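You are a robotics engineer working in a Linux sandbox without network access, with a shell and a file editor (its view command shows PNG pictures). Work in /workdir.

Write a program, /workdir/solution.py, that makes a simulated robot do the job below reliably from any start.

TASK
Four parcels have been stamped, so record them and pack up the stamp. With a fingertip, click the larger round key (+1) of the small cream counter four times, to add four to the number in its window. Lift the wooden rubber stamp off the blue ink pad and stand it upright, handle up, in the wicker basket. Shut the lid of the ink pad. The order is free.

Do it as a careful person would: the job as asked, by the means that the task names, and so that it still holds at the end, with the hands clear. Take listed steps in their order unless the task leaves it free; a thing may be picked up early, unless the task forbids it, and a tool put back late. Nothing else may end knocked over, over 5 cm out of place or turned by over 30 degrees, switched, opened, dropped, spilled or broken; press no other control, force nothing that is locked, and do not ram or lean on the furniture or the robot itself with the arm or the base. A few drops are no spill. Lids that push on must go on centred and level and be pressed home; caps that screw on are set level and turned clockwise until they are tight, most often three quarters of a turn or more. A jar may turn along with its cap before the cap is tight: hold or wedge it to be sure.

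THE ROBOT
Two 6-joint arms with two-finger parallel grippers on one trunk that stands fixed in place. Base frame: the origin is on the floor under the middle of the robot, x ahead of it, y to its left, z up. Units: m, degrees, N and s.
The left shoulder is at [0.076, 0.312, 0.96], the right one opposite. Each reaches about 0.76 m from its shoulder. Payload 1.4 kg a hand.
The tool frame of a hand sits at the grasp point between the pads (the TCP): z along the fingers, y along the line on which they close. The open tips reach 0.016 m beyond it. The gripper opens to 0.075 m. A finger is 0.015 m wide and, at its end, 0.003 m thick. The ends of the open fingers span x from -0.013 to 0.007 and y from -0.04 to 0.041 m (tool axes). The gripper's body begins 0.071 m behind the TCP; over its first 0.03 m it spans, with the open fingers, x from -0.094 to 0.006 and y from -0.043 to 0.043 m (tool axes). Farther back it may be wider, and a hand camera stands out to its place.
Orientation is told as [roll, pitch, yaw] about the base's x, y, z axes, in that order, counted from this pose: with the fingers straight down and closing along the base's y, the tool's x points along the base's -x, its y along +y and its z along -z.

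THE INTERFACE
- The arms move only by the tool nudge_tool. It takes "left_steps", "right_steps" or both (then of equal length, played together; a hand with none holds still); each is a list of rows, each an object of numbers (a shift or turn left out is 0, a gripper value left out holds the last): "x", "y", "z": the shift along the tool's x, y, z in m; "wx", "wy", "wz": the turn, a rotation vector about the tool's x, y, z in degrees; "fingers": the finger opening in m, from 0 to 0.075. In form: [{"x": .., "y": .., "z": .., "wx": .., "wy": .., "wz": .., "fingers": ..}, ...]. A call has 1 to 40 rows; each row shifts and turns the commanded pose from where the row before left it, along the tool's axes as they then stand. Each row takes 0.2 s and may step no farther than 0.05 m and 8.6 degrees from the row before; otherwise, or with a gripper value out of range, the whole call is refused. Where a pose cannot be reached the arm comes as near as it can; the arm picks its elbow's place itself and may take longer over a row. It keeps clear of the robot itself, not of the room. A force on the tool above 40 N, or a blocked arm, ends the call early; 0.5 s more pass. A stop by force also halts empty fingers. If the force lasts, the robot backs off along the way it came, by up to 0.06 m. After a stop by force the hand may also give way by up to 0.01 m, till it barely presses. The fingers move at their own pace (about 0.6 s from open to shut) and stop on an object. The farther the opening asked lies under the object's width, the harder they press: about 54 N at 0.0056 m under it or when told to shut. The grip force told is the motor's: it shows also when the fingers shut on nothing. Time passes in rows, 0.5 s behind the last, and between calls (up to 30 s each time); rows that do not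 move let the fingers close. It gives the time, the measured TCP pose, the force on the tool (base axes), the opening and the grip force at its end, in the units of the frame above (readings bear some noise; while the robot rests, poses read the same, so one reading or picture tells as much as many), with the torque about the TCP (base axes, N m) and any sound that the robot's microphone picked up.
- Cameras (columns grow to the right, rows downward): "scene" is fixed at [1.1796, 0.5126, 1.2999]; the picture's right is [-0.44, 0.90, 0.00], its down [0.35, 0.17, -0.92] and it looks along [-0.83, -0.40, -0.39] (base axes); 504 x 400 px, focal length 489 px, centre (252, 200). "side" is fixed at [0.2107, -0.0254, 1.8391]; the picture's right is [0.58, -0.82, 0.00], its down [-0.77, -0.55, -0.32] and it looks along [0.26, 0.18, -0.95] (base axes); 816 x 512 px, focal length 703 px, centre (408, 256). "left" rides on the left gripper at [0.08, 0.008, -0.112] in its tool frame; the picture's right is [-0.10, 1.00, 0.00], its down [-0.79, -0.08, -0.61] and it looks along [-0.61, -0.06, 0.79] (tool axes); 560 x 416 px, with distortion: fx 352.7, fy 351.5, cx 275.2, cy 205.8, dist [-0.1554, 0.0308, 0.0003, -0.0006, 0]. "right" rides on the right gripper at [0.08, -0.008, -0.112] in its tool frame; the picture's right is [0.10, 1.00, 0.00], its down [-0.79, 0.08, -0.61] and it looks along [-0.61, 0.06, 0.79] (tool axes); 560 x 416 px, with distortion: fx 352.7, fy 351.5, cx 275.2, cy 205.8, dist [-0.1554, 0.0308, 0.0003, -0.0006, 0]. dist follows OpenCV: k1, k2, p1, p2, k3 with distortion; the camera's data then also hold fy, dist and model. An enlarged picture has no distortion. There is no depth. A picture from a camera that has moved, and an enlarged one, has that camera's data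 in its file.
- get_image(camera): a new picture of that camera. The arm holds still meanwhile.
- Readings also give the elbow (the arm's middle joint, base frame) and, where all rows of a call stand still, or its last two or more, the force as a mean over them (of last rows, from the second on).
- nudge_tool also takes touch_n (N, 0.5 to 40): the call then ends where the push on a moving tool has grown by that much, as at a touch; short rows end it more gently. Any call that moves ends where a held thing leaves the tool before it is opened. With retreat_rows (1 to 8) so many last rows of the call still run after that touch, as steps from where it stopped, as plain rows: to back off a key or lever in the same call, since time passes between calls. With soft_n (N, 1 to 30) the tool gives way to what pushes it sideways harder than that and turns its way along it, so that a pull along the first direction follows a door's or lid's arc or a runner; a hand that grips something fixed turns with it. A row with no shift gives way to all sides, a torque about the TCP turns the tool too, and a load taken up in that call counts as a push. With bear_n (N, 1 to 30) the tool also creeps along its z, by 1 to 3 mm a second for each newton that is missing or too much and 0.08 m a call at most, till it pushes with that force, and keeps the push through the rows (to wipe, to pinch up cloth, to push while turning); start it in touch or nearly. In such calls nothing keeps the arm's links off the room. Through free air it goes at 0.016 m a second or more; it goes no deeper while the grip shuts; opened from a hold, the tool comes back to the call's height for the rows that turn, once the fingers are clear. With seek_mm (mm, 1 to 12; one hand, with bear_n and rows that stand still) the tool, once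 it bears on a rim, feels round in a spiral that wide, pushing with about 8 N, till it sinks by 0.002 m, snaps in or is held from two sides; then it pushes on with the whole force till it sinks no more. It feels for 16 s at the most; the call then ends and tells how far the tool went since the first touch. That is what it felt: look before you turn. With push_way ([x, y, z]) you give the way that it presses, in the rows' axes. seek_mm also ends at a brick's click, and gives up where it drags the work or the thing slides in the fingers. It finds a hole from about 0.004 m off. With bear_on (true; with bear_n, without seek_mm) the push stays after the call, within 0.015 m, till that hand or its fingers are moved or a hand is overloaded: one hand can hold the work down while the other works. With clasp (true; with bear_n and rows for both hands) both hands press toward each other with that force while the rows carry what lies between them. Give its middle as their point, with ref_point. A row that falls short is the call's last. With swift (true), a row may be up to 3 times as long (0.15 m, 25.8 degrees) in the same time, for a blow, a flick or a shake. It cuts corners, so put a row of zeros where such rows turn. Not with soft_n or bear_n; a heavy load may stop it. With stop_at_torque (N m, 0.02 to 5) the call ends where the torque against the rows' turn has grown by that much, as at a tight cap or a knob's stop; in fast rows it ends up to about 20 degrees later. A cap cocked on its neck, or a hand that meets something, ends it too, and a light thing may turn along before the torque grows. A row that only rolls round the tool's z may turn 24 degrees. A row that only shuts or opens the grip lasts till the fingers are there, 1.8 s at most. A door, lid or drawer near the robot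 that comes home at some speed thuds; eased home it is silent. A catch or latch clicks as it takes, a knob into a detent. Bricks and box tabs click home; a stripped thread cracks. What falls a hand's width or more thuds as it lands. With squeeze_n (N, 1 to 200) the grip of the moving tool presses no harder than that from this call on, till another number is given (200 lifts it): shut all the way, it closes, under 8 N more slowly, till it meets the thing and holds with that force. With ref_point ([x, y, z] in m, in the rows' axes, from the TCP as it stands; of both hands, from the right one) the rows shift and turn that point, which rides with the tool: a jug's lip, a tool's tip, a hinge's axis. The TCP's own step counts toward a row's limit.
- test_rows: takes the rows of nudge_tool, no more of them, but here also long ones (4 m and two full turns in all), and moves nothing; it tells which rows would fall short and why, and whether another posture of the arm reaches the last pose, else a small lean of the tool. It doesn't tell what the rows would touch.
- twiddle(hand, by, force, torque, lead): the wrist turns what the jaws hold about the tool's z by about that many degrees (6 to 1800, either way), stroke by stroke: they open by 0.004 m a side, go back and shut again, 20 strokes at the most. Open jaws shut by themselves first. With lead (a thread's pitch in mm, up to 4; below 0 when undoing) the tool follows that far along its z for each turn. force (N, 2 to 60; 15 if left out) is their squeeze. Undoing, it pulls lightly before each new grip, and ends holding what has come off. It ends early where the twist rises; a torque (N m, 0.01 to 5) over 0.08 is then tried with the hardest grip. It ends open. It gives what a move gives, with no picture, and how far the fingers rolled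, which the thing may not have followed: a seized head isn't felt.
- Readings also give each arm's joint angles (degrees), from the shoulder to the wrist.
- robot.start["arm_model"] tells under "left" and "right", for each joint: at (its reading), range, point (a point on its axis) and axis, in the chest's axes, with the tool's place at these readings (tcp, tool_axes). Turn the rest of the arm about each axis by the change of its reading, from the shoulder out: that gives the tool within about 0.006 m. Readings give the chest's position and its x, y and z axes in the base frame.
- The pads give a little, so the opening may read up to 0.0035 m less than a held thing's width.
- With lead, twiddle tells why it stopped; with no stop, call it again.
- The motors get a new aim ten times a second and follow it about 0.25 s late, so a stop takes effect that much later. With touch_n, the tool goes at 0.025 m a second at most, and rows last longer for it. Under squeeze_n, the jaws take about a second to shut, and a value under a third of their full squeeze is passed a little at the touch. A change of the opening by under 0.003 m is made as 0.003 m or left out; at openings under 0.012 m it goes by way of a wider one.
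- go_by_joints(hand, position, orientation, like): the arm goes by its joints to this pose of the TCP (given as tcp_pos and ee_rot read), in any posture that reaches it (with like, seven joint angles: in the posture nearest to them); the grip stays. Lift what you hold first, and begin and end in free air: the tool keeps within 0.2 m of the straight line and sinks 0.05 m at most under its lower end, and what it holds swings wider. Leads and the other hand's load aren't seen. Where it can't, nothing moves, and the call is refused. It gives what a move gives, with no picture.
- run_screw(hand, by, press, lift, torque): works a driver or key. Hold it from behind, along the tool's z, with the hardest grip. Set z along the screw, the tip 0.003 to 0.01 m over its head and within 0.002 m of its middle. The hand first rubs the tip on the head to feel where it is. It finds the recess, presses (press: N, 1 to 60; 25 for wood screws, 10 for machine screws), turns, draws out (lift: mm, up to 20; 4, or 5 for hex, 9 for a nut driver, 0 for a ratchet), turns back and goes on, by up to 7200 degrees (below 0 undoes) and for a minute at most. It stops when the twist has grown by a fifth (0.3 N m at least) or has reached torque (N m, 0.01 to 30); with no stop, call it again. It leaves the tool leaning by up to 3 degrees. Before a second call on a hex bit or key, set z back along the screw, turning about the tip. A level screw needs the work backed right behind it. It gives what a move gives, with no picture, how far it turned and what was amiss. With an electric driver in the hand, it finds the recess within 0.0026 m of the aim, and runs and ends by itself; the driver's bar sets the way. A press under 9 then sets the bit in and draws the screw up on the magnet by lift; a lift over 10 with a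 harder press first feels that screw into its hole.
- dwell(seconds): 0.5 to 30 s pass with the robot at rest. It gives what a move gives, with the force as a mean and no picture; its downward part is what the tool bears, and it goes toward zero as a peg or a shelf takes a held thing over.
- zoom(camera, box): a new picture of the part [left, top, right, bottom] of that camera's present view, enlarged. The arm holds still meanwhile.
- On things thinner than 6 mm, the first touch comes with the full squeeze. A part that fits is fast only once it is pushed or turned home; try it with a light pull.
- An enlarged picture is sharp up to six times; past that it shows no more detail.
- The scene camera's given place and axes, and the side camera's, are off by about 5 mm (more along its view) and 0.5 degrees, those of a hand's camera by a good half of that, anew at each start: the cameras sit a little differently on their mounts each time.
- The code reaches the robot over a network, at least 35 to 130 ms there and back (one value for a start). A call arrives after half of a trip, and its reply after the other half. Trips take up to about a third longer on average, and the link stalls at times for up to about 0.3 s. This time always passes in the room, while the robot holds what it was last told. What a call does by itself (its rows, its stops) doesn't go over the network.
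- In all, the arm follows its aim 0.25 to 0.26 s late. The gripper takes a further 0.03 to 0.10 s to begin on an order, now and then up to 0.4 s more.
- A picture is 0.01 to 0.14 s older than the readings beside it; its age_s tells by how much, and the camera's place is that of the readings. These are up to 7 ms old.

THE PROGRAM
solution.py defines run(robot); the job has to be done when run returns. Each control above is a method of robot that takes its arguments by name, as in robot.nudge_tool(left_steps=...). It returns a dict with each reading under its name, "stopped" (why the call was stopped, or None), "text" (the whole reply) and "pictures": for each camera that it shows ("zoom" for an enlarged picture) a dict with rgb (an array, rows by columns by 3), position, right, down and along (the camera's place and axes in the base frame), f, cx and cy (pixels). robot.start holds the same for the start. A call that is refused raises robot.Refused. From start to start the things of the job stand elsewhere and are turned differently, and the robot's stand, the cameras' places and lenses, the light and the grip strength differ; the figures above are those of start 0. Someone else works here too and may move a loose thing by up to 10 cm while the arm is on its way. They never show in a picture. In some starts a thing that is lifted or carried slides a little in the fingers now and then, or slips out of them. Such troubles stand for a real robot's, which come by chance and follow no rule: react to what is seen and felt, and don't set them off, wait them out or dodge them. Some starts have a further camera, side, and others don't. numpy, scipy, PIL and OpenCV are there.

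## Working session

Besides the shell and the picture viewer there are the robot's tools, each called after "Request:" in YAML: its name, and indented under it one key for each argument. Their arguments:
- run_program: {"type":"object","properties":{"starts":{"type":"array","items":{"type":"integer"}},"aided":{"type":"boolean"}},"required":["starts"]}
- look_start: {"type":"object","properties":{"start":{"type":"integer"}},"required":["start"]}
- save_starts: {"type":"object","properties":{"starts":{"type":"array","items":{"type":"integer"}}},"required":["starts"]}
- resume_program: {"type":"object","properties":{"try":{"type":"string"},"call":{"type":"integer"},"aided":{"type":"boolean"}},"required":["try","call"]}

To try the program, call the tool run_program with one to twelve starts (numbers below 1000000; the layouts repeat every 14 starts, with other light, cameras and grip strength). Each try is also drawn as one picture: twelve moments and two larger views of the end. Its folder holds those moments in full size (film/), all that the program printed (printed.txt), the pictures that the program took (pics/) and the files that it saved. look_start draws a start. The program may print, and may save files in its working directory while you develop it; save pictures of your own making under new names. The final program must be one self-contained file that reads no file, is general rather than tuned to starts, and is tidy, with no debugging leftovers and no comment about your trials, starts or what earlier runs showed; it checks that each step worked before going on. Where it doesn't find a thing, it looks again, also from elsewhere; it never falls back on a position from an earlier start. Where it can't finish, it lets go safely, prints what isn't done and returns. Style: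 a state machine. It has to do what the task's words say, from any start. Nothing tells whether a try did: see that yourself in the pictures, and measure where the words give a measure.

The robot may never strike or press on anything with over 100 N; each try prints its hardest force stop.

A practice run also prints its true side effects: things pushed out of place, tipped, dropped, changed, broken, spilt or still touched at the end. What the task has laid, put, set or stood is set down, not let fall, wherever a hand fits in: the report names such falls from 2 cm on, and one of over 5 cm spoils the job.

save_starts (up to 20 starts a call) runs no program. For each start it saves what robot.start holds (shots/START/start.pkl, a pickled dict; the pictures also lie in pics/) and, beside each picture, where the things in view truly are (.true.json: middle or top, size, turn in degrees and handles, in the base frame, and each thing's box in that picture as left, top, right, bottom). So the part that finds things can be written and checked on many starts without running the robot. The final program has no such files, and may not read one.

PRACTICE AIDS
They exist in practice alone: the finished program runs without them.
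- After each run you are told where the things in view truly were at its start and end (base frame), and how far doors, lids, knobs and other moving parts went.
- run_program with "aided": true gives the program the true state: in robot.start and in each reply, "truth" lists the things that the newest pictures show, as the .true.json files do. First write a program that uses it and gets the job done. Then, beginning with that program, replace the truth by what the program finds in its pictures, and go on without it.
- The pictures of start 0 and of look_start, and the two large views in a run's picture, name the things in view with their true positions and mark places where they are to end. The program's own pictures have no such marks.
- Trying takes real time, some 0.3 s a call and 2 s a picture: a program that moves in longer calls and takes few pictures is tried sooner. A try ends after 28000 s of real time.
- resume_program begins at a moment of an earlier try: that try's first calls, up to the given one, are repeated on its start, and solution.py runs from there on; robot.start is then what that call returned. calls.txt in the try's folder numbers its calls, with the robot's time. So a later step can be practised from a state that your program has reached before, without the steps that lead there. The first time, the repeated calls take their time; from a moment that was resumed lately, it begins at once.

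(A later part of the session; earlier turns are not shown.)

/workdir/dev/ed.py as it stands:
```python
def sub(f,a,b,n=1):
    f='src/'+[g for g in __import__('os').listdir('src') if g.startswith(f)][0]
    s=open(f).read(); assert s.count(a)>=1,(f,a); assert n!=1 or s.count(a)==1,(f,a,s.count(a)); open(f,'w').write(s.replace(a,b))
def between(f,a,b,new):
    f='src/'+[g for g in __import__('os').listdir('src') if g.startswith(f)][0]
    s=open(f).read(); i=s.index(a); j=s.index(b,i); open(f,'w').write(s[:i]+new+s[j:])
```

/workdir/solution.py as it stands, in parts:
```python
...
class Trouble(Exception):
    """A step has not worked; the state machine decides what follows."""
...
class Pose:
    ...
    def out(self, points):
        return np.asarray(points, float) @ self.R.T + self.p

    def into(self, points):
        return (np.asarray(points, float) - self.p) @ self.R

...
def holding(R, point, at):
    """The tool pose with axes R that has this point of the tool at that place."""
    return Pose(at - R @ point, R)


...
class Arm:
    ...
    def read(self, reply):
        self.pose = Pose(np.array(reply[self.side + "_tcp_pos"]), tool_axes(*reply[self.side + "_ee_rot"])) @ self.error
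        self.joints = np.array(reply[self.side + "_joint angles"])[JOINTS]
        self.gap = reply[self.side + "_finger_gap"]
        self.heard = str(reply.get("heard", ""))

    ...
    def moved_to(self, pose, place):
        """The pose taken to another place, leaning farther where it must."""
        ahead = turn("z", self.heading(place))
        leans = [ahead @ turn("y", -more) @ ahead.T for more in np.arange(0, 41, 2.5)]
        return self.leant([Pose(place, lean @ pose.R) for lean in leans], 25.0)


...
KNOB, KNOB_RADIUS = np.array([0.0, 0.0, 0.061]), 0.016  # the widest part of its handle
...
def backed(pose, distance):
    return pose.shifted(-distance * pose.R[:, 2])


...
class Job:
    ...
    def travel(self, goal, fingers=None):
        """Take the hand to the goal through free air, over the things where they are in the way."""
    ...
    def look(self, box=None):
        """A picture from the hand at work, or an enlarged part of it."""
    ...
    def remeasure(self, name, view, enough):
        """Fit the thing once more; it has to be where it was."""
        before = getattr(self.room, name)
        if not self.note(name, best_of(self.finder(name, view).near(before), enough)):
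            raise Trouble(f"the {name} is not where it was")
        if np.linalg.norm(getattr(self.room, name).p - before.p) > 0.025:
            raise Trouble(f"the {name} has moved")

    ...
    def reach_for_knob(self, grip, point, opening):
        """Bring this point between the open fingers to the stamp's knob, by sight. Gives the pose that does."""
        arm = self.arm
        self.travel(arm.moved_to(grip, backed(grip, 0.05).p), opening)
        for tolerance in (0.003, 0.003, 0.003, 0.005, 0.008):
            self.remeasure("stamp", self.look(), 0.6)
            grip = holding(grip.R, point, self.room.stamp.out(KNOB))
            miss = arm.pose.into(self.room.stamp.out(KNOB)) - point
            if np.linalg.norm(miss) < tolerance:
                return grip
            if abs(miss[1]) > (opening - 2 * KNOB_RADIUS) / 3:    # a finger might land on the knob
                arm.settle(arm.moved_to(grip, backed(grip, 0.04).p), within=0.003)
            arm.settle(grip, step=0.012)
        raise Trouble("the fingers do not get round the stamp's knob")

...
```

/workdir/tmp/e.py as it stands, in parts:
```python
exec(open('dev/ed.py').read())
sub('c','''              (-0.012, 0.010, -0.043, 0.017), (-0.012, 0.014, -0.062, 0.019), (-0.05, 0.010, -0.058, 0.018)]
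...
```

```bash
cd /workdir && cat src/e_find.py src/f_read.py
```

```text
# ---------------------------------------------------------------- finding the things

REACHABLE = np.array([[0.25, -0.75], [0.80, 0.50]])  # the corners of the part of the table that is searched
WIDE = np.array([-0.07, 0.0, 0.225])                 # where a place lies in the tool frame for a wide look
OVERHEAD = np.array([-0.06, 0.0, 0.17])              # and for a look from straight above


def probes(*groups):
    """Rows of x, y, z and the value that a thing's map is expected to have there."""
    return np.vstack([np.column_stack([points, np.full(len(points), value)]) for points, value in groups])


def frame_points(half, heights, count):
    """Points round an upright rectangle."""
    points = grid(np.linspace(-half[0], half[0], count), np.linspace(-half[1], half[1], count), heights)
    return points[np.isclose(np.abs(points[:, :2]), half).any(axis=1)]


def scan(view, image, marks, step):
    """Poses on the table at which the image correlates best with a thing's probes."""
    rim = int(np.linalg.norm(marks[:, :2], axis=1).max() / step) + 1
    xs, ys = (np.arange(low - rim * step, high + rim * step, step) for low, high in REACHABLE.T)
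    free = (~mask_of(view, view.hiders, 3)).astype(np.float32)
    ground = np.dstack([*np.meshgrid(xs, ys, indexing="ij"), np.full((len(xs), len(ys)), TABLE)])
    levels = {}
    for height in set(marks[:, 2]):
        pixels = view.project(ground + height * UP)
        seen = sample(free, pixels) * view.shows(pixels)
        levels[height] = np.stack([seen, seen * sample(image, pixels), seen * sample(image, pixels) ** 2])
    yaws = np.arange(0, 360, 15)
    rows, columns = len(xs) - 2 * rim, len(ys) - 2 * rim
    scores = np.zeros((len(yaws), rows, columns), np.float32)
    for score, yaw in zip(scores, yaws):
        cells = np.round(marks[:, :3] @ turn("z", yaw)[:2].T / step).astype(int) + rim
        sums = {value: np.zeros((3, rows, columns), np.float32) for value in set(marks[:, 3])}
        for (i, j), (height, value) in zip(cells, marks[:, 2:]):
            sums[value] += levels[height][:, i:i + rows, j:j + columns]
        (count, total, squares), (due, product, _) = sum(sums.values()), sum(v * s for v, s in sums.items())
        count = count + 1e-3
        variance = np.maximum(squares - total ** 2 / count, 0) + 0.03 * len(marks)
        score[:] = (product - due * total / count) / np.sqrt(variance * marks[:, 3].var() * len(marks))
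    peaks = np.argwhere((scores == ndimage.maximum_filter(scores, (3, 7, 7), mode="wrap")) & (scores > 0.25))
    peaks = sorted(peaks, key=lambda peak: -scores[tuple(peak)])[:4]
    return [Pose.flat(xs[i + rim], ys[j + rim], yaws[k]) for k, i, j in peaks]


@dataclass
class Sighting:
    """A thing as fitted to one picture, and the motion that takes it to where the camera's pose made it seem."""
    pose: Pose
    support: float
    error: Pose
    lid: float


def best_of(sightings, enough):
    return max((seen for seen in sightings if seen.support > enough), key=lambda seen: seen.support, default=None)


def preferred(tight, loose):
    """Of two fits, the one that allows for more play counts only if it is clearly better."""
    return [loose if loose.support > tight.support + 0.05 else tight]


class Finder:
    """Finds one thing that rests on a level surface in one picture."""
    step = 0.01                # of the scan
    middle = 0.02 * UP
    viewpoint = 0.11 * UP      # where the middle lies in the tool frame for a close look
    enough = 0.55              # the share of its outline that has to lie on edges
    sure = 0.78                # the share that ends a search
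    height_spread, lean_spread = 0.004, 3.0

    def __init__(self, view, room):
        self.view, self.room = view, room

    def own_spread(self, guess):
        """The spread of the parameters that this thing has beside its place and turn."""
        return ()

    def adjusted(self, seen, own):
        return seen

    def fit(self, guess, shift=0.012, twist=5.0, lid=None, play=1.0):
        """Fit the thing's place and turn together with the camera's height and lean."""
        arm, middle = self.view.arm, guess.out(self.middle)
        pivot, lean = (arm.pose.out(WRIST), self.lean_spread) if arm else (self.view.camera.p, 0.4)

        def sighting(x, support=0.0):
            error = varied(ORIGIN, [0, 0, *x[3:6], 0], pivot)
            eye, aim = error.into([self.view.camera.p, middle + [x[0], x[1], 0]])
            move = eye + (aim - eye) * (middle - eye)[2] / (aim - eye)[2] - middle
            pose = varied(guess, [*move, 0, 0, x[2]], middle)
            return self.adjusted(Sighting(pose, support, error, self.room.lid if lid is None else lid), x[6:])

        def shape(x):
            seen = sighting(x)
            return placed(seen.error @ seen.pose, self.shape(seen.lid))

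        spread = [shift, shift, twist, play * self.height_spread, lean, lean, *self.own_spread(guess)]
        return sighting(*self.edges.fit(shape, spread))

    def anywhere(self):
        guesses = scan(self.view, self.marks(), self.probes(), self.step)
        return [self.fit(guess, 1.5 * self.step, 9.0) for guess in guesses]

    def near(self, guess):
        return preferred(self.fit(guess), self.fit(guess, play=3.0))

    def find(self, guess=None):
        """The thing near the guess or, failing that, anywhere in the picture; None if it does not show."""
        found = [] if guess is None else self.near(guess)
        if not best_of(found, self.sure):
            found += self.anywhere()
        return best_of(found, self.enough)


class CounterFinder(Finder):
    step = 0.004

    def __init__(self, view, room):
        super().__init__(view, room)
        self.edges = Edges(view, paleness(view), 0.25, senses=(1, -1, -1))

    def shape(self, lid):
        return COUNTER_SHAPE

    def marks(self):
        red, green, blue = cv2.split(np.log(blur(self.view.rgb, 0.6) + 20))
        wood = (red - blue > 0.25) & (red - green > 0.05) & (red > np.median(red))
        level = np.median(blue[wood]) if wood.any() else np.median(blue)
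        return ramp(blue - level, -0.05, 0.3) * ramp(red - blue, -0.15, -0.05)

    def probes(self):
        return probes(
            (np.vstack([ring(0.006, 0.02, KEY, 8), ring(0.002, 0.02, ZERO_KEY, 3)]), 0.0),
            (grid([WINDOW[0]], np.linspace(-0.01, 0.01, 5), [0.02]), 0.0),
            (np.vstack([grid((-0.001, 0.004, 0.009), np.linspace(-0.02, 0.02, 5), [0.02]), ring(0.015, 0.02, KEY, 8),
                        grid((0.018, 0.026, 0.034), (-0.022, 0.022), [0.02])]), 1.0),
            (frame_points(COUNTER_HALF[:2] + 0.009, [0.02], 6), 0.0))


class PadFinder(Finder):
    step, middle, viewpoint = 0.008, 0.03 * UP, 0.14 * UP
    sure = 0.85

    def __init__(self, view, room):
        super().__init__(view, room)
        self.edges = Edges(view, blueness(view, -0.5, 0.45), 0.3)
        self.blue = blueness(view, 0.05, 0.35)

    def shape(self, lid):
        return pad_shape(lid)

    def own_spread(self, guess):
        return (4.0,)

    def adjusted(self, seen, own):
        return replace(seen, lid=seen.lid + own[0])

    def fit(self, *guess, **spreads):
        """Blue that is left over where the lid can swing speaks against a fit."""
        seen = super().fit(*guess, **spreads)
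        pose = seen.error @ seen.pose
        covered = mask_of(self.view, placed(pose, pad_shape(seen.lid)), 3)
        swept = mask_of(self.view, [pose.out(np.vstack(sum(map(pad_shape, np.linspace(0, LID_OPEN, 4)), [])))])
        return replace(seen, support=seen.support - 2 * self.blue[swept & ~covered].sum() / max(covered.sum(), 1))

    def near(self, guess):
        found = super().near(guess)
        if found[0].support < self.sure:
            found += [self.fit(guess, lid=lid, play=2.0) for lid in np.arange(0, 131, 10.0)]
        return found

    def is_bare(self):
        """Whether all of the ink shows, with nothing on it."""
        ink = self.room.pad.out(grid(np.linspace(-0.025, 0.025, 6), np.linspace(-0.045, 0.045, 10), [2 * PAD_HALF[2]]))
        return sample(self.blue, self.view.project(ink)[None]).mean() > 0.9

    def marks(self):
        return self.blue

    def probes(self):
        lid, across = lid_frame(self.room.lid), np.linspace(-0.047, 0.047, 5)
        return probes(
            (grid((-0.027, 0, 0.027), (-0.047, -0.035, 0.035, 0.047), [0.008]), 1.0),
            (lid.out(grid((0.02, 0.04, 0.062), across, [-0.005])), 1.0),
            (frame_points(PAD_HALF[:2] + 0.012, [0.008], 5), 0.0),
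            (lid.out(grid((0.04, 0.062), (-0.067, 0.067), [-0.005])), 0.0),
            (lid.out(grid([0.085], across, [-0.005])), 0.0))


class BasketFinder(Finder):
    step, middle, viewpoint = 0.012, 0.06 * UP, WIDE
    enough, sure = 0.58, 0.85
    height_spread = 0.0015

    def __init__(self, view, room):
        super().__init__(view, room)
        if view.arm and view.arm.error is not ORIGIN:    # a sharper outline has already shown the hand's lean
            self.lean_spread = 1.5
        scale = view.scale(room.basket.p + 0.06 * UP if room.basket else np.append(REACHABLE.mean(axis=0), TABLE))
        self.edges = Edges(view, wicker(view, scale), 0.5, grain=max(1.3, 0.003 * scale))

    def shape(self, lid):
        return BASKET_SHAPE

    def marks(self):
        return self.edges.image

    def probes(self):
        return probes(
            (frame_points(BASKET_FOOT - 0.014, [0.01], 5), 1.0), (frame_points(BASKET_RIM - 0.018, [0.09], 6), 1.0),
            (frame_points(BASKET_FOOT + 0.02, [0.01], 5), 0.0), (frame_points(BASKET_RIM + 0.016, [0.09], 6), 0.0))


class StampFinder(Finder):
    """Its wood is like the table's, so the stamp is known by its outline alone."""
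    step, middle, viewpoint = 0.0015, 0.04 * UP, 0.12 * UP
    enough, sure = 0.62, 0.72

    def __init__(self, view, room):
        super().__init__(view, room)
        self.edges = SmoothEdges(view, colours(view), 0.15)
        self.directions, self.smooth = edge_directions(view), smoothness(view, room.basket)

    def shape(self, lid):
        return STAMP_SHAPE

    def own_spread(self, guess):
        return (6.0, 6.0) if guess.tilt > FALLEN else ()

    def adjusted(self, seen, own):
        return replace(seen, pose=varied(seen.pose, [0, 0, 0, *own, 0, 0, 0], seen.pose.out(self.middle)))

    def weighed(self, parts, support):
        """The mean of an outline's support and of how well the edges under it run along it."""
        pixels, normals = outline_pixels(self.edges.view, parts)
        if len(pixels) < 30:
            return 0.0
        under = sample(self.directions, pixels[:, None] + [[-1], [0], [1]] * normals[:, None])
        return (support + (under * doubled(normals)[:, None]).sum(axis=2).max(axis=1).mean()) / 2

    def past_basket(self, place):
        """The view with what the basket hides of a thing at this place."""
        view, basket = self.view, self.room.basket
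        if self.room.ground(place)[0] == "basket":
            return replace(view, openings=[basket.out(BASKET_MOUTH)])
        in_front = (basket.p - place)[:2] @ (view.camera.p - place)[:2] > 0
        return replace(view, hiders=view.hiders + placed(basket, BASKET_SHAPE)) if in_front else view

    def fit(self, guess, *more, **spreads):
        guess = self.room.resting(guess) if guess.tilt > FALLEN else self.room.standing(guess.p, guess.yaw)
        self.edges.view = self.past_basket(guess.out(self.middle))
        seen = super().fit(guess, *more, **spreads)
        parts = placed(seen.error @ seen.pose, STAMP_SHAPE)
        return replace(seen, support=self.weighed(parts, seen.support) + 0.2 * self.against_wicker(parts))

    def against_wicker(self, parts):
        """By how much an outline in the basket is smoother inside than round it."""
        view = self.edges.view
        pixels, normals = outline_pixels(view, parts)
        if not view.openings or len(pixels) == 0:
            return 0.0
        across = view.scale(parts[0][0]) * np.array([[-0.004], [0.007]]) * normals[:, None]
        return np.subtract(*sample(self.smooth, pixels[:, None] + across).mean(axis=0))

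    def discounted(self, seen):
        """A small piece of the outline fits in many places, so what is out of sight counts against a sighting."""
        view, pose = self.view, seen.error @ seen.pose
        free = replace(view, hiders=[], centre=view.centre + view.size / 2 - view.project(pose.out(self.middle)))
        shown, whole = (len(outline_pixels(sight, placed(pose, STAMP_SHAPE))[0])
                        for sight in (self.past_basket(seen.pose.out(self.middle)), free))
        return replace(seen, support=seen.support - 0.5 * (1 - shown / max(whole, shown, 1)))

    def guesses(self):
        """Slide its outline, standing and fallen, over the part of the table that a wide look is aimed at."""
        eye, aim = self.view.camera.p, self.view.arm.pose.out(WIDE)
        middle = eye + (aim - eye) * (TABLE + 0.025 - eye[2]) / (aim - eye)[2]
        above, shown = from_above(self.view, middle, self.step, 128)
        smooth, mouth = smoothness(above, self.room.basket), mask_of(above, [self.room.basket.out(BASKET_MOUTH)])
        wood = ramp(blur(smooth * brownness(above), 4.0), 0.3, 0.65)
        slopes = 6 * mouth[..., None] * np.dstack(np.gradient(blur(smooth, 3.0), axis=(1, 0)))
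        spectra = np.fft.fft2(np.array([edge_directions(above), slopes]) @ [1, 1j] * shown)
        standing = grid((-0.05, 0, 0.05), (-0.05, 0, 0.05), [0], [0], range(0, 180, 20))
        fallen = grid([0], [0], (0, 90), (45, 70, 95), range(0, 360, 10))
        for dx, dy, *angles in (*standing, *fallen):
            R = turn("zyz", angles)
            pose = self.room.resting(Pose(middle + [dx, dy, 0] - R @ self.middle, R))
            pixels, normals = outline_pixels(above, placed(pose, STAMP_SHAPE))
            knob, patterns = above.project(pose.out(KNOB)), np.zeros_like(spectra)
            x, y = np.round(pixels - knob).astype(int).T
            patterns[:, y, x] = np.array([doubled(normals), -normals]) @ [1, 1j] / len(normals)
            scores = np.fft.ifft2((spectra * np.fft.fft2(patterns).conj()).sum(axis=0)).real
            _, score, _, place = cv2.minMaxLoc(scores * wood)
            yield score, pose.shifted(np.append(place - knob, 0) * [self.step, -self.step, 0])

    def anywhere(self):
        best = sorted(self.guesses(), key=lambda guess: -guess[0])[:20]
        found = [self.fit(pose, 0.004, play=2.0) for _, pose in best]
        found += [self.fit(seen.pose, 0.004, play=2.0) for seen in found if seen.support > 0.5]
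        return [self.discounted(seen) for seen in found]

    def in_hand(self, hold):
        """How the stamp sits in the tool frame, fitted from how it sat before."""
        def moved(x):
            return varied(hold, [x[0], 0, *x[1:]], hold.out(KNOB))

        def shape(x):
            return placed(self.view.arm.pose @ moved(x), STAMP_SHAPE)

        def fitted(play):
            x, support = self.edges.fit(shape, play * np.array([0.003, 0.003, 3, 6, 4]))
            return Sighting(moved(x), self.weighed(shape(x), support), ORIGIN, self.room.lid)

        seen = best_of(preferred(fitted(1.0), fitted(2.5)), self.enough)
        return seen.pose if seen else hold


FINDERS = {"counter": CounterFinder, "pad": PadFinder, "basket": BasketFinder, "stamp": StampFinder}


def align_camera(view):
    """Find from the open fingertips where the hand's camera truly sits on its mount."""
    arm, given = view.arm, view.arm.given_mount
    stumps = np.array([(x, y, z) for x, z in ((0.001, -0.012), (-0.06, -0.05)) for y in (-0.07, 0.07)])
    edges = Edges(replace(view, camera=given, hiders=[stumps]), darkness(view), 0.35)
    shift, support = edges.fit(lambda x: [part - given.R @ x for part in finger_shapes(OPEN)], [0.002, 0.002, 0.005])
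    if support > max(arm.mount_support, 0.5):
        arm.mount, arm.mount_support = given.shifted(given.R @ shift), support


# ---------------------------------------------------------------- reading the counter

DIGIT_PITCH = 0.0096
DIGIT_FACES = """
..+###+.. ...+++... ..+###+.. ..+###+.. .....+++. .+++++++. ..++##+.. +++++++++ ..+###+.. ..+###+..
.+##+##+. .+####... .+##+##+. .###+##+. ....+##+. .###++++. .+##+##+. +#######+ .##+++##. .###+##+.
.##+..##. .#++##... +##...##+ +##...##+ ...+###+. .##...... .##+..++. ......##+ +##...##+ +##..+##.
+##...##+ .+..##... .++...##+ ......##+ ...#++#+. .##...... +##...... .....+#+. +##...##+ +#+...##+
+##...+#+ ....##... .....+##. .....+##. ..+#.+#+. .##++++.. +#+.+++.. .....##.. .+#+.+##. +#+...+#+
+##...+#+ ....##... .....##+. ...+##+.. .+#+.+#+. +######+. +######+. ....+#+.. ..#####.. +##+.+##+
+##...+#+ ....##... ...+##+.. ...++##+. .#+..+#+. .+++.+##+ +##+.+##+ ...+##... .+#+++#+. .+##+###+
+##...+#+ ....##... ..+##+... ......##+ +#+..+#+. ......+#+ +##...+#+ ...+#+... +##...+#+ ..+++++#+
.##...##+ ....##... .+##+.... .+....+#+ ######### ......+#+ +##...+#+ ...##.... +#+...+#+ ......+#+
.##+..##. ....##... .##+..... +##...##+ +++++###+ +#+...##+ .##+..##+ ..+##.... +##...+#+ .++..+##.
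.+##+##+. .+++##+++ +#######+ .##++###+ .....+#+. .###+###. .+##++##. ..+#+.... .##+++##+ .##++##+.
..+###+.. .+######+ +#######+ .++####+. .....+#+. .++###++. ..+###++. ..+#+.... .++####+. .++###+..
""".split()
DIGITS = [cv2.resize(np.float32([[".+#".index(mark) for mark in row] for row in DIGIT_FACES[digit::10]]),
                     (36, 48), interpolation=cv2.INTER_CUBIC) for digit in range(10)]


def read_digit(view, counter, place):
    """The digit so many places to the right of the window's middle, or None if it is not clear."""
    down, right = (np.mgrid[-32:32, -24:24] + 0.5) / 4000
    points = counter.out(WINDOW - np.dstack([down, right + place * DIGIT_PITCH, 0 * down]))
    ink = -sample(view.rgb.mean(axis=2), view.project(points))
    matches = np.array([cv2.matchTemplate(ink, face, cv2.TM_CCOEFF_NORMED).max() for face in DIGITS])
    second, best = np.sort(matches)[-2:]
    return int(matches.argmax()) if best > 0.8 and best - second > 0.03 else None


def read_number(view, counter):
    digits = [read_digit(view, counter, place) for place in (-1, 0, 1)]
    return None if None in digits else 100 * digits[0] + 10 * digits[1] + digits[2]
```

```bash
cd /workdir && export OMP_NUM_THREADS=1 OPENBLAS_NUM_THREADS=1 && cat dev/y2.py | head -40; time python3 dev/z2.py; cat runs/044_start5603/notes.txt | cut -c1-220 | head -120
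```

```text
# all candidates (support, visible share, kind) in the pictures where runs looked for the stamp
exec(open('dev/env.py').read())
import re,copy
def nums(s): return np.array([float(x) for x in re.findall(r'-?\d+\.?\d*',s)])
def cases(d):
    V=dict(handviews(d)); L=load(d); room=layout(startof(d)); room.stamp=None; err={'l':ORIGIN,'r':ORIGIN}; out=[]; state=''
    for line in open(d+'/notes.txt'):
        if re.match(r'[A-Z_]+ call',line): state=line.split()[0]
        m=re.match(r' +(\d+) (?:([lr]) )?(\w+) (sup|NOT SEEN)',line)
        if not m: continue
        n,side,name=int(m[1]),m[2],m[3]
        if name=='stamp' and n in V and 'rubber stamp' in L[n][2]['T']:
            v=V[n]; a=copy.copy(v.arm); e=err[a.side[0]]; a.pose=a.pose@e; a.error=e
            out.append((d,n,state,v.riding(a),copy.copy(room),true_stamp(L[n][2]['T']['rubber stamp'])))
        if side:
            b=re.findall(r'\[([^\]]*)\]',line); p=nums(b[0])/1000; yaw=float(re.search(r'yaw (-?\d+)',line)[1])
            R=Rotation.from_rotvec(nums(b[2]),degrees=True).as_matrix(); err[side]=Pose(nums(b[1])/1000+WRIST-R@WRIST,R)
            if name in('pad','basket'): setattr(room,name,Pose.flat(p[0],p[1],yaw))
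            if name=='pad': room.lid=float(re.search(r'lid (-?[\d.]+)',line)[1])
    return out
def do(d):
    R=[]
    for d,n,state,v,room,T in cases(d):
        F=StampFinder(v,room); room.stamp=T
        found=[('near',s) for s in F.near(T)]
        if state!='GRIP_STAMP': found+=[('any',s) for s in F.anywhere()]
        for how,s in found:
            if s.support<.5: continue
            parts=placed(s.error@s.pose,STAMP_SHAPE); pv=F.past_basket(s.pose.out(F.middle))
            big=replace(v,hiders=[],rgb=np.broadcast_to(0,(2416,2560,3)),centre=v.centre+1000)
            kind=0 if np.linalg.norm(s.pose.out(KNOB)-T.out(KNOB))<.04 and s.pose.R[:,2]@T.R[:,2]>.9 else 1 if np.linalg.norm((s.pose.out(KNOB/2)-T.out(KNOB/2))[:2])<.055 else 2
            R.append((d,n,state,how,kind,s.support,len(outline_pixels(pv,parts)[0]),len(outline_pixels(big,parts)[0]),room.ground(s.pose.p)[0],s.pose.tilt))
    return R
if __name__=='__main__':
    D=[d for r in ('031','032','037','038') for d in sorted(glob.glob(f'runs/{r}_*')) if os.path.exists(d+'/log.pkl')]
    with Pool(2) as p: R=sum(p.map(do,D,1),[])
    pickle.dump(R,open('tmp/y2.pkl','wb')); print(len(R))
044_start5603 27 knob-wall believed 10 true 11 plan psi 60 space -0 true space -12 at ball [-26. -28. -23.  10.] tool tilt 19
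    psi:space 20:-10/-10 30:-3/-13 40:1/-14 50:1/-14 60:-0/-0 70:-4/-4 80:-6/-18 90:-29/-29 100:-31/-31
    psi:space 20:-9/-12 30:-3/-14 40:3/-14 50:3/-13 60:2/2 70:-4/-4 80:0/-14 90:-10/-30 100:-27/-27
044_start5603 80 knob-wall believed 11 true 11 plan psi 60 space 3 true space -0 at ball [-2. 25. 11.  5.] tool tilt 26
    psi:space 20:-10/-12 30:-4/-14 40:4/-15 50:3/-13 60:3/3 70:-4/-4 80:1/1 90:-8/-29 100:-26/-26
    psi:space 20:-9/-14 30:-5/-13 40:1/-14 50:2/-15 60:2/2 70:-4/-4 80:2/2 90:2/-23 100:-25/-25 110:-25/-25
043_start540851 19 knob-wall believed 13 true 11 plan psi 50 space 5 true space -1 at ball [-2. 25. 11.  5.] tool tilt 15
    psi:space 20:-8/-12 30:-2/-12 40:5/-14 50:5/5 60:4/4 70:2/2 80:-2/-2 90:-17/-29 100:-29/-29
    psi:space 20:-10/-10 30:-2/-13 40:4/-13 50:3/3 60:2/2 70:-2/-2 80:3/3 90:-2/-29 100:-29/-29
keys ['stopped', 'text', 't', 'left_tcp_pos', 'left_ee_rot', 'left_contact_force', 'left_mean force', 'left_wrist_torque', 'left_finger_gap', 'left_gripper_force', 'left_joint angles', 'left_elbow', 'right_tcp_pos', 'rig
SURVEY call 1 t 46.6 cpu 0.5
  glance ('counter', [468.0, 212.0], 0) ('basket', [464.0, -176.0], 29)
FIND_PAD call 3 t 51.8 cpu 1.4
  glance ('counter', [468.0, 212.0], 0) ('basket', [464.0, -177.0], 29)
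  7 pad NOT SEEN [0.26, 0.09, 0.73, 0.73, 0.25, 0.25]
  9 pad NOT SEEN [0.17, 0.16]
  11 r pad sup 1.00 [480.2  58.2 780. ] yaw 6  lid 104.9 err [-0.1 -0.  -0.3] [-1.  -0.5  0.3] 
  13 r pad sup 1.00 [508.2  41.  780. ] yaw 7  lid 104.3 err [0.3 0.  0.6] [-0.8  0.3  0.2] 
  15 r pad sup 0.99 [509.9  34.4 780. ] yaw 7  lid 104.4 err [0.4 0.  1. ] [-0.6 -0.   0.1] 
FIND_BASKET call 15 t 64.3 cpu 3.1
  17 r basket sup 0.87 [ 462.8 -161.8  780. ] yaw 34   err [0.4 0.  1. ] [-0.6 -0.   0.1] 
  19 r basket sup 0.94 [ 462.9 -160.6  780. ] yaw 35   err [0.4 0.  1. ] [-0.6 -0.   0.1] 
FIND_STAMP call 19 t 68.8 cpu 3.6
  21 r pad sup 0.99 [506.8  36.4 780. ] yaw 7  lid 104.4 err [0.4 0.  1.1] [-0.7  0.1  0.2] 
  21 stamp NOT SEEN [0.4, 0.39, 0.5, 0.45, 0.39, 0.61]
CHECK_STAMP call 21 t 72.3 cpu 7.7
  23 r stamp sup 0.95 [ 467.3 -161.7  798.9] yaw 146 tilt 48  err [-1.3 -0.2 -5.7] [-1.4 -0.4  0.3] grip-knob [ -26.9  -45.2 -111.7]
  25 r stamp sup 0.96 [ 471.9 -156.1  799. ] yaw 147 tilt 49  err [-1.4 -0.2 -6.4] [-1.6 -0.8  0.4] grip-knob [  -4.4  -14.6 -110.5]
  25 r basket sup 0.79 [ 468.3 -167.8  780. ] yaw 36   err [-1.4 -0.2 -6.4] [-1.6 -0.8  0.4] 
GRIP_STAMP call 25 t 86.6 cpu 14.7
  27 r stamp sup 0.97 [ 463.9 -153.6  800.9] yaw 150 tilt 53  err [-1.3 -0.  -5.8] [-1.5 -1.7  0.6] grip-knob [  5.9  -8.  -67.2]
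   TRUE rubber stamp [0.432, -0.136, 0.823] -139.0 50 
   TRUE work basket [0.448, -0.165, 0.83] -160.0 0 
  32 r stamp sup 0.79 [ 453.8 -139.2  797.1] yaw 152 tilt 47  err [-0.9  0.5 -4. ] [-1.  -0.1  0.1] grip-knob [ 14.    6.9 -13. ]
   TRUE rubber stamp [0.429, -0.136, 0.822] -133.0 52 
   TRUE rubber stamp [0.428, -0.132, 0.824] -134.0 56 
   TRUE work basket [0.446, -0.159, 0.834] -159.0 3 
   TRUE rubber stamp [0.427, -0.13, 0.825] -134.0 59 
   TRUE work basket [0.445, -0.156, 0.837] -159.0 6 
   TRUE rubber stamp [0.427, -0.125, 0.823] -130.0 55 
   TRUE work basket [0.448, -0.151, 0.832] -155.0 2 
   TRUE rubber stamp [0.427, -0.122, 0.822] -129.0 53 
   TRUE work basket [0.448, -0.148, 0.83] -154.0 0 
  37 r stamp sup 0.85 [ 449.8 -126.9  803.4] yaw 151 tilt 52  err [-1.6 -0.6 -7.5] [-2.  -1.1  0.6] grip-knob [ 10.4   0.  -17. ]
   TRUE rubber stamp [0.421, -0.115, 0.822] -132.0 53 
   TRUE work basket [0.441, -0.141, 0.83] -157.0 0 
  43 stamp NOT SEEN [0.0, 0.0]
  TROUBLE the stamp is not where it was []
   TRUE rubber stamp [0.416, -0.11, 0.822] -130.0 54 
   TRUE work basket [0.437, -0.135, 0.83] -155.0 0 
FIND_BASKET call 46 t 114.4 cpu 16.8
  48 r basket sup 0.91 [ 428.5 -120.6  780. ] yaw 33   err [-1.6 -0.6 -7.5] [-2.  -1.1  0.6] 
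  50 r basket sup 0.90 [ 429.4 -116.3  780. ] yaw 31   err [-1.6 -0.6 -7.5] [-2.  -1.1  0.6] 
FIND_STAMP call 50 t 122.1 cpu 17.5
  53 l pad sup 0.98 [509.9  33.  780. ] yaw 4  lid 105.8 err [0.2 0.  0.9] [-1.4  0.1  0.4] 
  53 stamp NOT SEEN [0.34, 0.36, 0.42, 0.37, 0.33, 0.57]
CHECK_STAMP call 53 t 130.1 cpu 21.4
  55 l stamp sup 0.63 [ 442.9 -131.8  799.3] yaw 146 tilt 51  err [0.1 0.  0.6] [-1.  -0.5  0.2] grip-knob [ -18.3   13.2 -112.9]
  55 l basket sup 0.90 [ 437.  -133.9  780. ] yaw 30   err [0.1 0.  0.6] [-1.  -0.5  0.2] 
GRIP_STAMP call 55 t 136.7 cpu 25.2
  TROUBLE there is no way for the hand to stand the fallen stamp up []
FIND_BASKET call 57 t 143.4 cpu 25.3
  60 r basket sup 0.89 [ 430.1 -116.1  780. ] yaw 32   err [-1.6 -0.6 -7.5] [-2.  -1.1  0.6] 
FIND_STAMP call 60 t 152.0 cpu 25.9
  63 l pad sup 0.99 [510.5  32.9 780. ] yaw 4  lid 105.8 err [0.4 0.1 1.7] [-1.5 -0.1  0.4] 
  63 stamp NOT SEEN [0.42, 0.32, 0.38, 0.0, 0.25, 0.46]
CHECK_STAMP call 63 t 159.9 cpu 30.0
  65 l stamp sup 0.65 [ 442.4 -126.7  798.6] yaw 145 tilt 50  err [0.6 0.1 2.2] [-1.5 -0.   0.4] grip-knob [-13.4   2.3 -99. ]
  65 l basket sup 0.90 [ 437.6 -131.5  780. ] yaw 30   err [0.6 0.1 2.2] [-1.5 -0.   0.4] 
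GRIP_STAMP call 65 t 166.7 cpu 33.7
  TROUBLE there is no way for the hand to stand the fallen stamp up []
FIND_BASKET call 67 t 173.4 cpu 33.9
  70 r basket sup 0.90 [ 430.  -115.6  780. ] yaw 32   err [-1.6 -0.6 -7.5] [-2.  -1.1  0.6] 
FIND_STAMP call 70 t 182.2 cpu 34.4
  73 l pad sup 0.98 [511.7  32.7 780. ] yaw 4  lid 105.6 err [0.5 0.1 1.9] [-1.6 -0.4  0.4] 
  73 stamp NOT SEEN [0.32, 0.45, 0.41, 0.6, 0.4, 0.47]
CHECK_STAMP call 73 t 190.1 cpu 38.3
  75 stamp NOT SEEN [0.45, 0.15, 0.16, 0.08, 0.15, 0.41]
  78 r stamp sup 0.88 [ 443.7 -113.4  799.9] yaw 146 tilt 51  err [-1.5 -0.6 -7.2] [-2.3 -0.8  0.7] grip-knob [   2.5  -22.7 -113.5]
  78 r basket sup 0.88 [ 438.2 -123.8  780. ] yaw 34   err [-1.5 -0.6 -7.2] [-2.3 -0.8  0.7] 
GRIP_STAMP call 78 t 209.1 cpu 42.3
  80 r stamp sup 0.79 [ 446.5 -126.5  800.8] yaw 142 tilt 54  err [-1.6 -0.8 -6.7] [-1.5 -0.4  1.1] grip-knob [  9.    4.  -56.6]
  84 r stamp sup 0.74 [ 446.1 -127.3  800.9] yaw 139 tilt 55  err [-1.4 -0.3 -7.9] [-1.5 -0.3  1.1] grip-knob [ -1.2   2.  -11.1]
   TRUE rubber stamp [0.415, -0.11, 0.949] -131.0 53 
   in_hand moved 0.6 mm 1.1 deg
  87 hold knob [-2.5 -1.8  6.5] axis [ 51.6  -1.9 -24.8] gap 0.0306 sups []
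RIGHT_STAMP call 87 t 222.1 cpu 43.2
   TRUE rubber stamp [0.517, -0.027, 0.942] 67.0 37 
   TRUE rubber stamp [0.521, 0.022, 0.89] 89.0 11 
   TRUE rubber stamp [0.52, 0.02, 0.855] 89.0 11 
   TRUE rubber stamp [0.519, 0.019, 0.839] 89.0 11 
   TRUE rubber stamp [0.52, 0.019, 0.836] 89.0 10 
   TRUE rubber stamp [0.519, 0.026, 0.831] 89.0 0 
FIND_BASKET call 95 t 242.0 cpu 43.5
  97 r basket sup 0.85 [ 431.3 -122.2  780. ] yaw 31   err [-1.4 -0.3 -7.9] [-1.5 -0.3  1.1] 
FIND_STAMP call 97 t 248.2 cpu 44.0
  99 r pad sup 0.85 [503.6  35.3 780. ] yaw 7  lid 106.7 err [ 0.8 -0.2 -2.4] [-1.2  0.9  1. ] 
  99 r stamp sup 0.91 [516.2  32.7 792. ] yaw 4 tilt 0  err [ 0.9 -0.2 -1.8] [-1.4  0.3  1. ] grip-knob [  16.4    1.4 -103.9]
GRIP_STAMP call 99 t 251.9 cpu 45.3
  101 r stamp sup 0.89 [518.2  31.3 792. ] yaw 5 tilt 0  err [ 0.9 -0.2 -1.8] [-2.   0.6  1.3] grip-knob [ -1.7   2.8 -56.3]
  105 r stamp sup 0.88 [526.1  29.1 792. ] yaw 4 tilt 0  err [ 1.1 -0.2 -1.5] [-1.9 -0.9  1.3] grip-knob [ 3.   5.6 -4. ]
  107 r stamp sup 0.87 [524.5  27.2 792. ] yaw 4 tilt 0  err [ 1.1 -0.2 -1.4] [-1.7 -0.4  1.2] grip-knob [-2.2 -0.5  0.4]
   TRUE rubber stamp [0.52, 0.026, 0.96] 89.0 10 
   in_hand moved 4.3 mm 3.9 deg
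  110 hold knob [-5.4  0.4 -2.2] axis [-26.9  -0.8 -50.6] gap 0.0294 sups []
CARRY_STAMP call 110 t 264.8 cpu 47.4
   spot [0. 0. 8.] yaw 0 space 12
   TRUE rubber stamp [0.357, -0.153, 0.964] 86.0 3 
   in_hand moved 1.8 mm 0.5 deg
  112 hold knob [-4.4  0.4 -3.7] axis [-26.6  -1.1 -50.8] gap 0.0294 sups []
  112 r basket sup 0.91 [ 437.1 -127.6  780. ] yaw 32   err [ 1.1 -0.2 -1.4] [-1.7 -0.4  1.2] 
SET_STAMP call 112 t 269.6 cpu 47.9
   spot [0. 0. 8.] yaw -1 space 11
   TRUE rubber stamp [0.43, -0.131, 0.902] 85.0 4 
   TRUE rubber stamp [0.429, -0.132, 0.848] 85.0 3 
   TRUE rubber stamp [0.43, -0.132, 0.832] 85.0 3 
   TRUE rubber stamp [0.43, -0.132, 0.828] 85.0 3 
CHECK_STAMP call 121 t 283.1 cpu 48.0
  123 r stamp sup 0.90 [ 435.  -128.2  788. ] yaw 0 tilt 0  err [ 0.5 -0.2 -3.9] [-0.5 -0.4  0.9] grip-knob [  -4.   -5. -110.]
  123 r basket sup 0.84 [ 444.6 -132.6  780. ] yaw 32   err [ 0.5 -0.2 -3.9] [-0.5 -0.4  0.9] 
CHECK_LID call 123 t 284.4 cpu 48.5
  126 l pad sup 0.98 [511.6  32.8 780. ] yaw 5  lid 106.1 err [0.3 0.  1. ] [-1.4 -0.1  0.3] 
SHUT_LID call 126 t 292.5 cpu 48.7
   plan left [ 30.  -26.7  20. ]
  129 l pad sup 0.99 [514.6  26.5 780. ] yaw 5  lid 105.7 err [0.8 0.1 1.9] [-2.4  0.3  0.9] 
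   TRUE lid of the ink pad [0.531, 0.031, 0.822] None None 57.5
CHECK_LID call 134 t 310.1 cpu 50.2
  136 l pad sup 0.85 [512.9  31.2 780. ] yaw 5  lid 56.3 err [0.6 0.1 1.3] [-1.8 -0.5  0.8] 
SHUT_LID call 136 t 312.1 cpu 51.5/workdir/dev/z2.py:9: RuntimeWarning: invalid value encountered in arccos
  psi=np.degrees(np.arccos([-p.R[:,2]@st.R[:,2] for p in poses]))

real	0m5.558s
user	0m5.094s
sys	0m0.460s
```

```bash
cd /workdir && export OMP_NUM_THREADS=1 OPENBLAS_NUM_THREADS=1 && python3 - <<'E'
exec(open('dev/ed.py').read())
sub('h','''        self.travel(arm.moved_to(grip, backed(grip, 0.05).p), opening)
        for tolerance in (0.003, 0.003, 0.003, 0.005, 0.008):
            self.remeasure("stamp", self.look(), 0.6)
            grip = holding(grip.R, point, self.room.stamp.out(KNOB))
            miss = arm.pose.into(self.room.stamp.out(KNOB)) - point
            if np.linalg.norm(miss) < tolerance:
                return grip
''','''        self.travel(arm.moved_to(grip, backed(grip, 0.05).p), opening)
        for tolerance in (0.003, 0.003, 0.003, 0.005, 0.008):
            self.remeasure("stamp", self.look(), 0.6)
            knobs.append(self.room.stamp.out(KNOB))
            grip, miss = holding(grip.R, point, knobs[-1]), arm.pose.into(knobs[-1]) - point
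            if np.linalg.norm(miss) < tolerance:
                return grip
            if np.linalg.norm(knobs[-1] - knobs[0]) > 0.015:
                raise Trouble("the stamp gives way before the hand")
''')
sub('h','''Gives the pose that does."""
        arm = self.arm
''','''Gives the pose that does."""
        arm, knobs = self.arm, []
''')
E
cat src/*.py > solution.py; python3 dev/lint.py; cat src/*.py dev/trailer.py dev/resume_mode.py > solution.py
```

```text
unused def run
unused arg own_spread guess
unused arg adjusted own
unused arg shape lid
unused arg own_spread guess
unused arg shape lid
unused arg shape lid
1694 lines
```

Request:
resume_program:
  try: "028_start5603"
  call: 28
  aided: true

```text
start 5603: the program ran to its end; ended at 266 s after 157 calls; force stops 0; side effects: none; picture: runs/045_start5603/film.png
truly, at the start (base frame, m): row key of the counter middle [0.442, 0.208, 0.8], slid to -0.0 (shut 0.0, open 0.002); rubber stamp middle [0.509, 0.03, 0.831], turned -90.0 degrees; work basket top [0.462, -0.176, 0.788], turned -152.0 degrees; lid of the ink pad middle [0.56, 0.03, 0.822], turned to 105.1 degrees (shut 0.0, open 180.0); zero key of the counter middle [0.436, 0.184, 0.8], slid to -0.0 (shut 0.0, open 0.002); row counter middle [0.46, 0.2, 0.79], turned -90.0 degrees; work basket middle [0.462, -0.176, 0.83], turned -152.0 degrees; ink pad middle [0.509, 0.03, 0.786], turned -90.0 degrees
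truly, at the end (base frame, m): row key of the counter middle [0.442, 0.208, 0.8], slid to -0.0 (shut 0.0, open 0.002); rubber stamp middle [0.46, -0.167, 0.827], turned 29.0 degrees; work basket top [0.462, -0.176, 0.788], turned -152.0 degrees; lid of the ink pad middle [0.509, 0.032, 0.795], turned to -0.0 degrees (shut 0.0, open 180.0); zero key of the counter middle [0.436, 0.184, 0.8], slid to -0.0 (shut 0.0, open 0.002); work basket middle [0.462, -0.176, 0.83], turned -152.0 degrees; row counter middle [0.46, 0.2, 0.79], turned -90.0 degrees; lever of the button press middle [0.643, 0.582, 1.087], turned to -0.0 degrees (shut 0.0, open 62.0)
truly, parts that move: row key of the counter slides from 0 (shut) to 2 (open) mm: -0 at the start, -0 to 1.1 on the way, -0 at the end; lid of the ink pad turns from 0 (shut) to 180 (open) degrees: 105.1 at the start, -0 to 105.2 on the way, -0 at the end; zero key of the counter slides from 0 (shut) to 2 (open) mm: -0 at the start, -0 to -0 on the way, -0 at the end; lever of the button press turns from 0 (shut) to 62 (open) degrees: -0 at the start, -0 to -0 on the way, -0 at the end; kitchen scale tare button slides from 0 (shut) to 2 (open) mm: -0 at the start, -0 to -0 on the way, -0 at the end
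SHUT_LID: a pose lies out of the left hand's reach
Done.
```

```bash
cd /workdir && cut -c1-200 runs/045_start5603/notes.txt | head -90
```

```text
keys ['stopped', 'text', 't', 'left_tcp_pos', 'left_ee_rot', 'left_contact_force', 'left_mean force', 'left_wrist_torque', 'left_finger_gap', 'left_gripper_force', 'left_joint angles', 'left_elbow', '
SURVEY call 1 t 46.6 cpu 0.6
  glance ('counter', [468.0, 212.0], 0) ('basket', [464.0, -176.0], 29)
FIND_PAD call 3 t 51.7 cpu 1.3
  glance ('counter', [468.0, 212.0], 0) ('basket', [464.0, -177.0], 29)
  7 pad NOT SEEN [0.29, 0.09, 0.72, 0.72, 0.26, 0.26]
  9 pad NOT SEEN [0.22, 0.04, 0.07]
  11 r pad sup 0.71 [492.9  66.3 780. ] yaw -82  lid 105.0 err [-0.  0. -0.] [ 0.3 -0.1 -0.1] 
  13 r pad sup 1.00 [510.1  40.  780. ] yaw 7  lid 104.1 err [0.6 0.  1.4] [-0.8  0.2  0.4] 
  15 r pad sup 0.99 [511.5  34.  780. ] yaw 7  lid 104.4 err [0.4 0.  1. ] [-0.3 -0.1  0.2] 
FIND_BASKET call 15 t 65.3 cpu 4.1
  17 r basket sup 0.93 [ 462. -163.  780.] yaw 34   err [0.4 0.  1. ] [-0.3 -0.1  0.2] 
  19 r basket sup 0.95 [ 463.3 -160.9  780. ] yaw 36   err [0.4 0.  1. ] [-0.3 -0.1  0.2] 
FIND_STAMP call 19 t 69.8 cpu 4.5
  21 r pad sup 0.99 [507.4  36.6 780. ] yaw 7  lid 104.5 err [0.4 0.  0.8] [-0.5 -0.   0.3] 
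  21 stamp NOT SEEN [0.28, 0.34, 0.61, 0.53, 0.42, 0.55]
CHECK_STAMP call 21 t 73.2 cpu 8.5
  23 r stamp sup 0.93 [ 468.  -161.2  799.1] yaw 146 tilt 48  err [-1.3 -0.2 -5.9] [-1.3 -0.5  0.5] grip-knob [ -26.5  -45.5 -112. ]
  25 r stamp sup 0.97 [ 472.7 -155.8  799.2] yaw 147 tilt 49  err [-1.4 -0.2 -6.6] [-1.6 -0.9  0.5] grip-knob [  -4.1  -13.8 -110.1]
  25 r basket sup 0.85 [ 465.7 -166.6  780. ] yaw 36   err [-1.4 -0.2 -6.6] [-1.6 -0.9  0.5] 
GRIP_STAMP call 25 t 87.1 cpu 15.1
  27 r stamp sup 0.74 [ 472.6 -166.   799.1] yaw 145 tilt 50  err [-1.5 -0.2 -6.5] [-1.2 -0.8  0.6] grip-knob [  4.6   9.3 -60.6]
  32 r stamp sup 1.10 [ 466.8 -163.3  798.7] yaw 145 tilt 49  err [-1.4 -0.2 -6.6] [-1.3 -1.2  0.5] grip-knob [-6.   2.4 -9.5]
  35 r stamp sup 1.09 [ 466.2 -163.4  799.2] yaw 145 tilt 49  err [-1.4 -0.2 -6.6] [-1.4 -1.1  0.5] grip-knob [-1.6 -0.4 -9.8]
   TRUE rubber stamp [0.44, -0.151, 0.949] -128.0 50 
   in_hand moved 1.9 mm 1.1 deg
  38 hold knob [-4.3  0.4  4.4] axis [ 42.9  -0.5 -38. ] gap 0.0306 sups []
RIGHT_STAMP call 38 t 101.8 cpu 16.2
   TRUE rubber stamp [0.513, 0.023, 0.952] 68.0 13 
   TRUE rubber stamp [0.512, 0.03, 0.888] 71.0 5 
   TRUE rubber stamp [0.512, 0.03, 0.851] 71.0 5 
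   TRUE rubber stamp [0.51, 0.028, 0.833] 71.0 4 
   TRUE rubber stamp [0.512, 0.031, 0.831] 71.0 0 
FIND_BASKET call 45 t 119.3 cpu 16.5
  47 r basket sup 0.93 [ 460.4 -157.9  780. ] yaw 36   err [-1.4 -0.2 -6.6] [-1.4 -1.1  0.5] 
FIND_STAMP call 47 t 124.7 cpu 16.7
  49 r pad sup 0.99 [500.8  35.9 780. ] yaw 7  lid 105.6 err [ 0.  -0.1 -2.9] [-1.3  1.5  0.5] 
  49 r stamp sup 0.91 [513.3  39.2 792. ] yaw -13 tilt 0  err [ 0.4 -0.1 -1.8] [-0.9 -0.5  0.3] grip-knob [  18.8    0.2 -104.2]
GRIP_STAMP call 49 t 128.1 cpu 17.1
  51 r stamp sup 0.91 [514.4  37.2 792. ] yaw -13 tilt 0  err [ 0.5 -0.1 -1.5] [-2.  -0.1  0.9] grip-knob [ -4.9   4.7 -55.7]
  53 r stamp sup 0.88 [519.6  35.6 792. ] yaw -14 tilt 0  err [ 0.7 -0.  -1.1] [-2.2 -1.2  1. ] grip-knob [ 2.8  4.1 -1.9]
  55 r stamp sup 0.88 [519.3  34.  792. ] yaw -14 tilt 0  err [ 0.6 -0.  -1.2] [-2.2 -1.1  1. ] grip-knob [-0.6  2.  -0.1]
   TRUE rubber stamp [0.513, 0.032, 0.952] 71.0 9 
   in_hand moved 0.6 mm 1.4 deg
  58 hold knob [-7.  -1.  -6.9] axis [-23.5  -1.2 -52.2] gap 0.0293 sups []
CARRY_STAMP call 58 t 138.6 cpu 19.0
   spot [0. 0. 8.] yaw -52 space 14
   TRUE rubber stamp [0.392, -0.139, 0.966] 31.0 1 
   in_hand moved 1.5 mm 1.4 deg
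  60 hold knob [-6.4 -1.  -8.3] axis [-22.3  -0.9 -52.8] gap 0.0293 sups []
  60 r basket sup 0.85 [ 465.4 -166.4  780. ] yaw 36   err [ 0.6 -0.  -1.2] [-2.2 -1.1  1. ] 
SET_STAMP call 60 t 142.6 cpu 19.5
   spot [0. 0. 8.] yaw -54 space 15
   TRUE rubber stamp [0.46, -0.165, 0.906] 29.0 0 
   TRUE rubber stamp [0.457, -0.166, 0.847] 29.0 1 
   TRUE rubber stamp [0.463, -0.165, 0.853] 30.0 1 
   TRUE rubber stamp [0.462, -0.166, 0.85] 29.0 0 
   TRUE rubber stamp [0.46, -0.167, 0.832] 29.0 1 
   TRUE rubber stamp [0.46, -0.167, 0.827] 29.0 1 
CHECK_STAMP call 70 t 156.5 cpu 19.7
  72 r stamp sup 0.91 [ 462.7 -162.8  788. ] yaw -55 tilt 0  err [ 0.2 -0.1 -3. ] [-0.8 -0.7  0.6] grip-knob [   0.7   -8.2 -105.8]
  72 r basket sup 0.80 [ 466.9 -171.6  780. ] yaw 36   err [ 0.2 -0.1 -3. ] [-0.8 -0.7  0.6] 
CHECK_LID call 72 t 158.8 cpu 20.2
  75 l pad sup 0.99 [509.   34.6 780. ] yaw 4  lid 105.9 err [0.2 0.  0.6] [-1.3  0.6  0.3] 
SHUT_LID call 75 t 167.2 cpu 20.4
   plan left [ 30.  -26.7  20. ]
  78 l pad sup 0.99 [513.2  27.4 780. ] yaw 4  lid 105.6 err [0.9 0.1 1.9] [-2.4  0.4  1. ] 
   TRUE lid of the ink pad [0.53, 0.032, 0.822] None None 57.9
CHECK_LID call 83 t 185.0 cpu 21.9
  85 l pad sup 0.88 [509.2  33.6 780. ] yaw 4  lid 56.8 err [0.6 0.1 1. ] [-1.7  0.1  0.8] 
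SHUT_LID call 85 t 187.0 cpu 22.1
   plan left [ 20.  -28.5   0. ]
  88 l pad sup 0.94 [515.5  25.  780. ] yaw 5  lid 57.9 err [ 0.  -0.  -0.8] [-1.4 -1.7  0.7] 
  TROUBLE a pose lies out of the left hand's reach []
CHECK_LID call 90 t 193.2 cpu 22.7
  92 l pad sup 0.87 [513.   31.5 780. ] yaw 4  lid 56.4 err [0.7 0.1 1.5] [-1.6 -1.   0.7] 
SHUT_LID call 92 t 194.2 cpu 23.0
   plan left [ 20.  -26.8  20. ]
  95 l pad sup 0.94 [516.2  29.5 780. ] yaw 5  lid 57.0 err [0.3 0.  0.3] [-1.9 -1.4  0.9] 
   TRUE lid of the ink pad [0.508, 0.032, 0.794] None None -0.0
   heard 98 thud
CHECK_LID call 102 t 208.4 cpu 23.7
  104 l pad sup 0.96 [530.4  37.1 780. ] yaw 3  lid 0.1 err [0.4 0.1 0.8] [-4.6 -2.9  1.7] 
FIND_COUNTER call 104 t 210.3 cpu 23.9
  106 l counter sup 0.74 [465.2 219.9 780. ] yaw 3   err [0.6 0.1 1.7] [-3.2 -0.6  1.3] tip-key [-104.     9.4  180.9]
  108 l counter sup 0.93 [463.3 207.8 780. ] yaw 4   err [0.6 0.1 1.4] [-2.6 -0.3  1.1] tip-key [-8.7  7.  91.9]
READ_COUNTER call 110 t 218.3 cpu 24.6
  111 l counter sup 0.96 [462.  204.1 780. ] yaw 4   err [0.6 0.1 1.3] [-2.  -0.2  0.9] tip-key [ 0.9  2.  85.8]
   NUMBER 0
CLICK_KEY call 111 t 218.3 cpu 25.0
```

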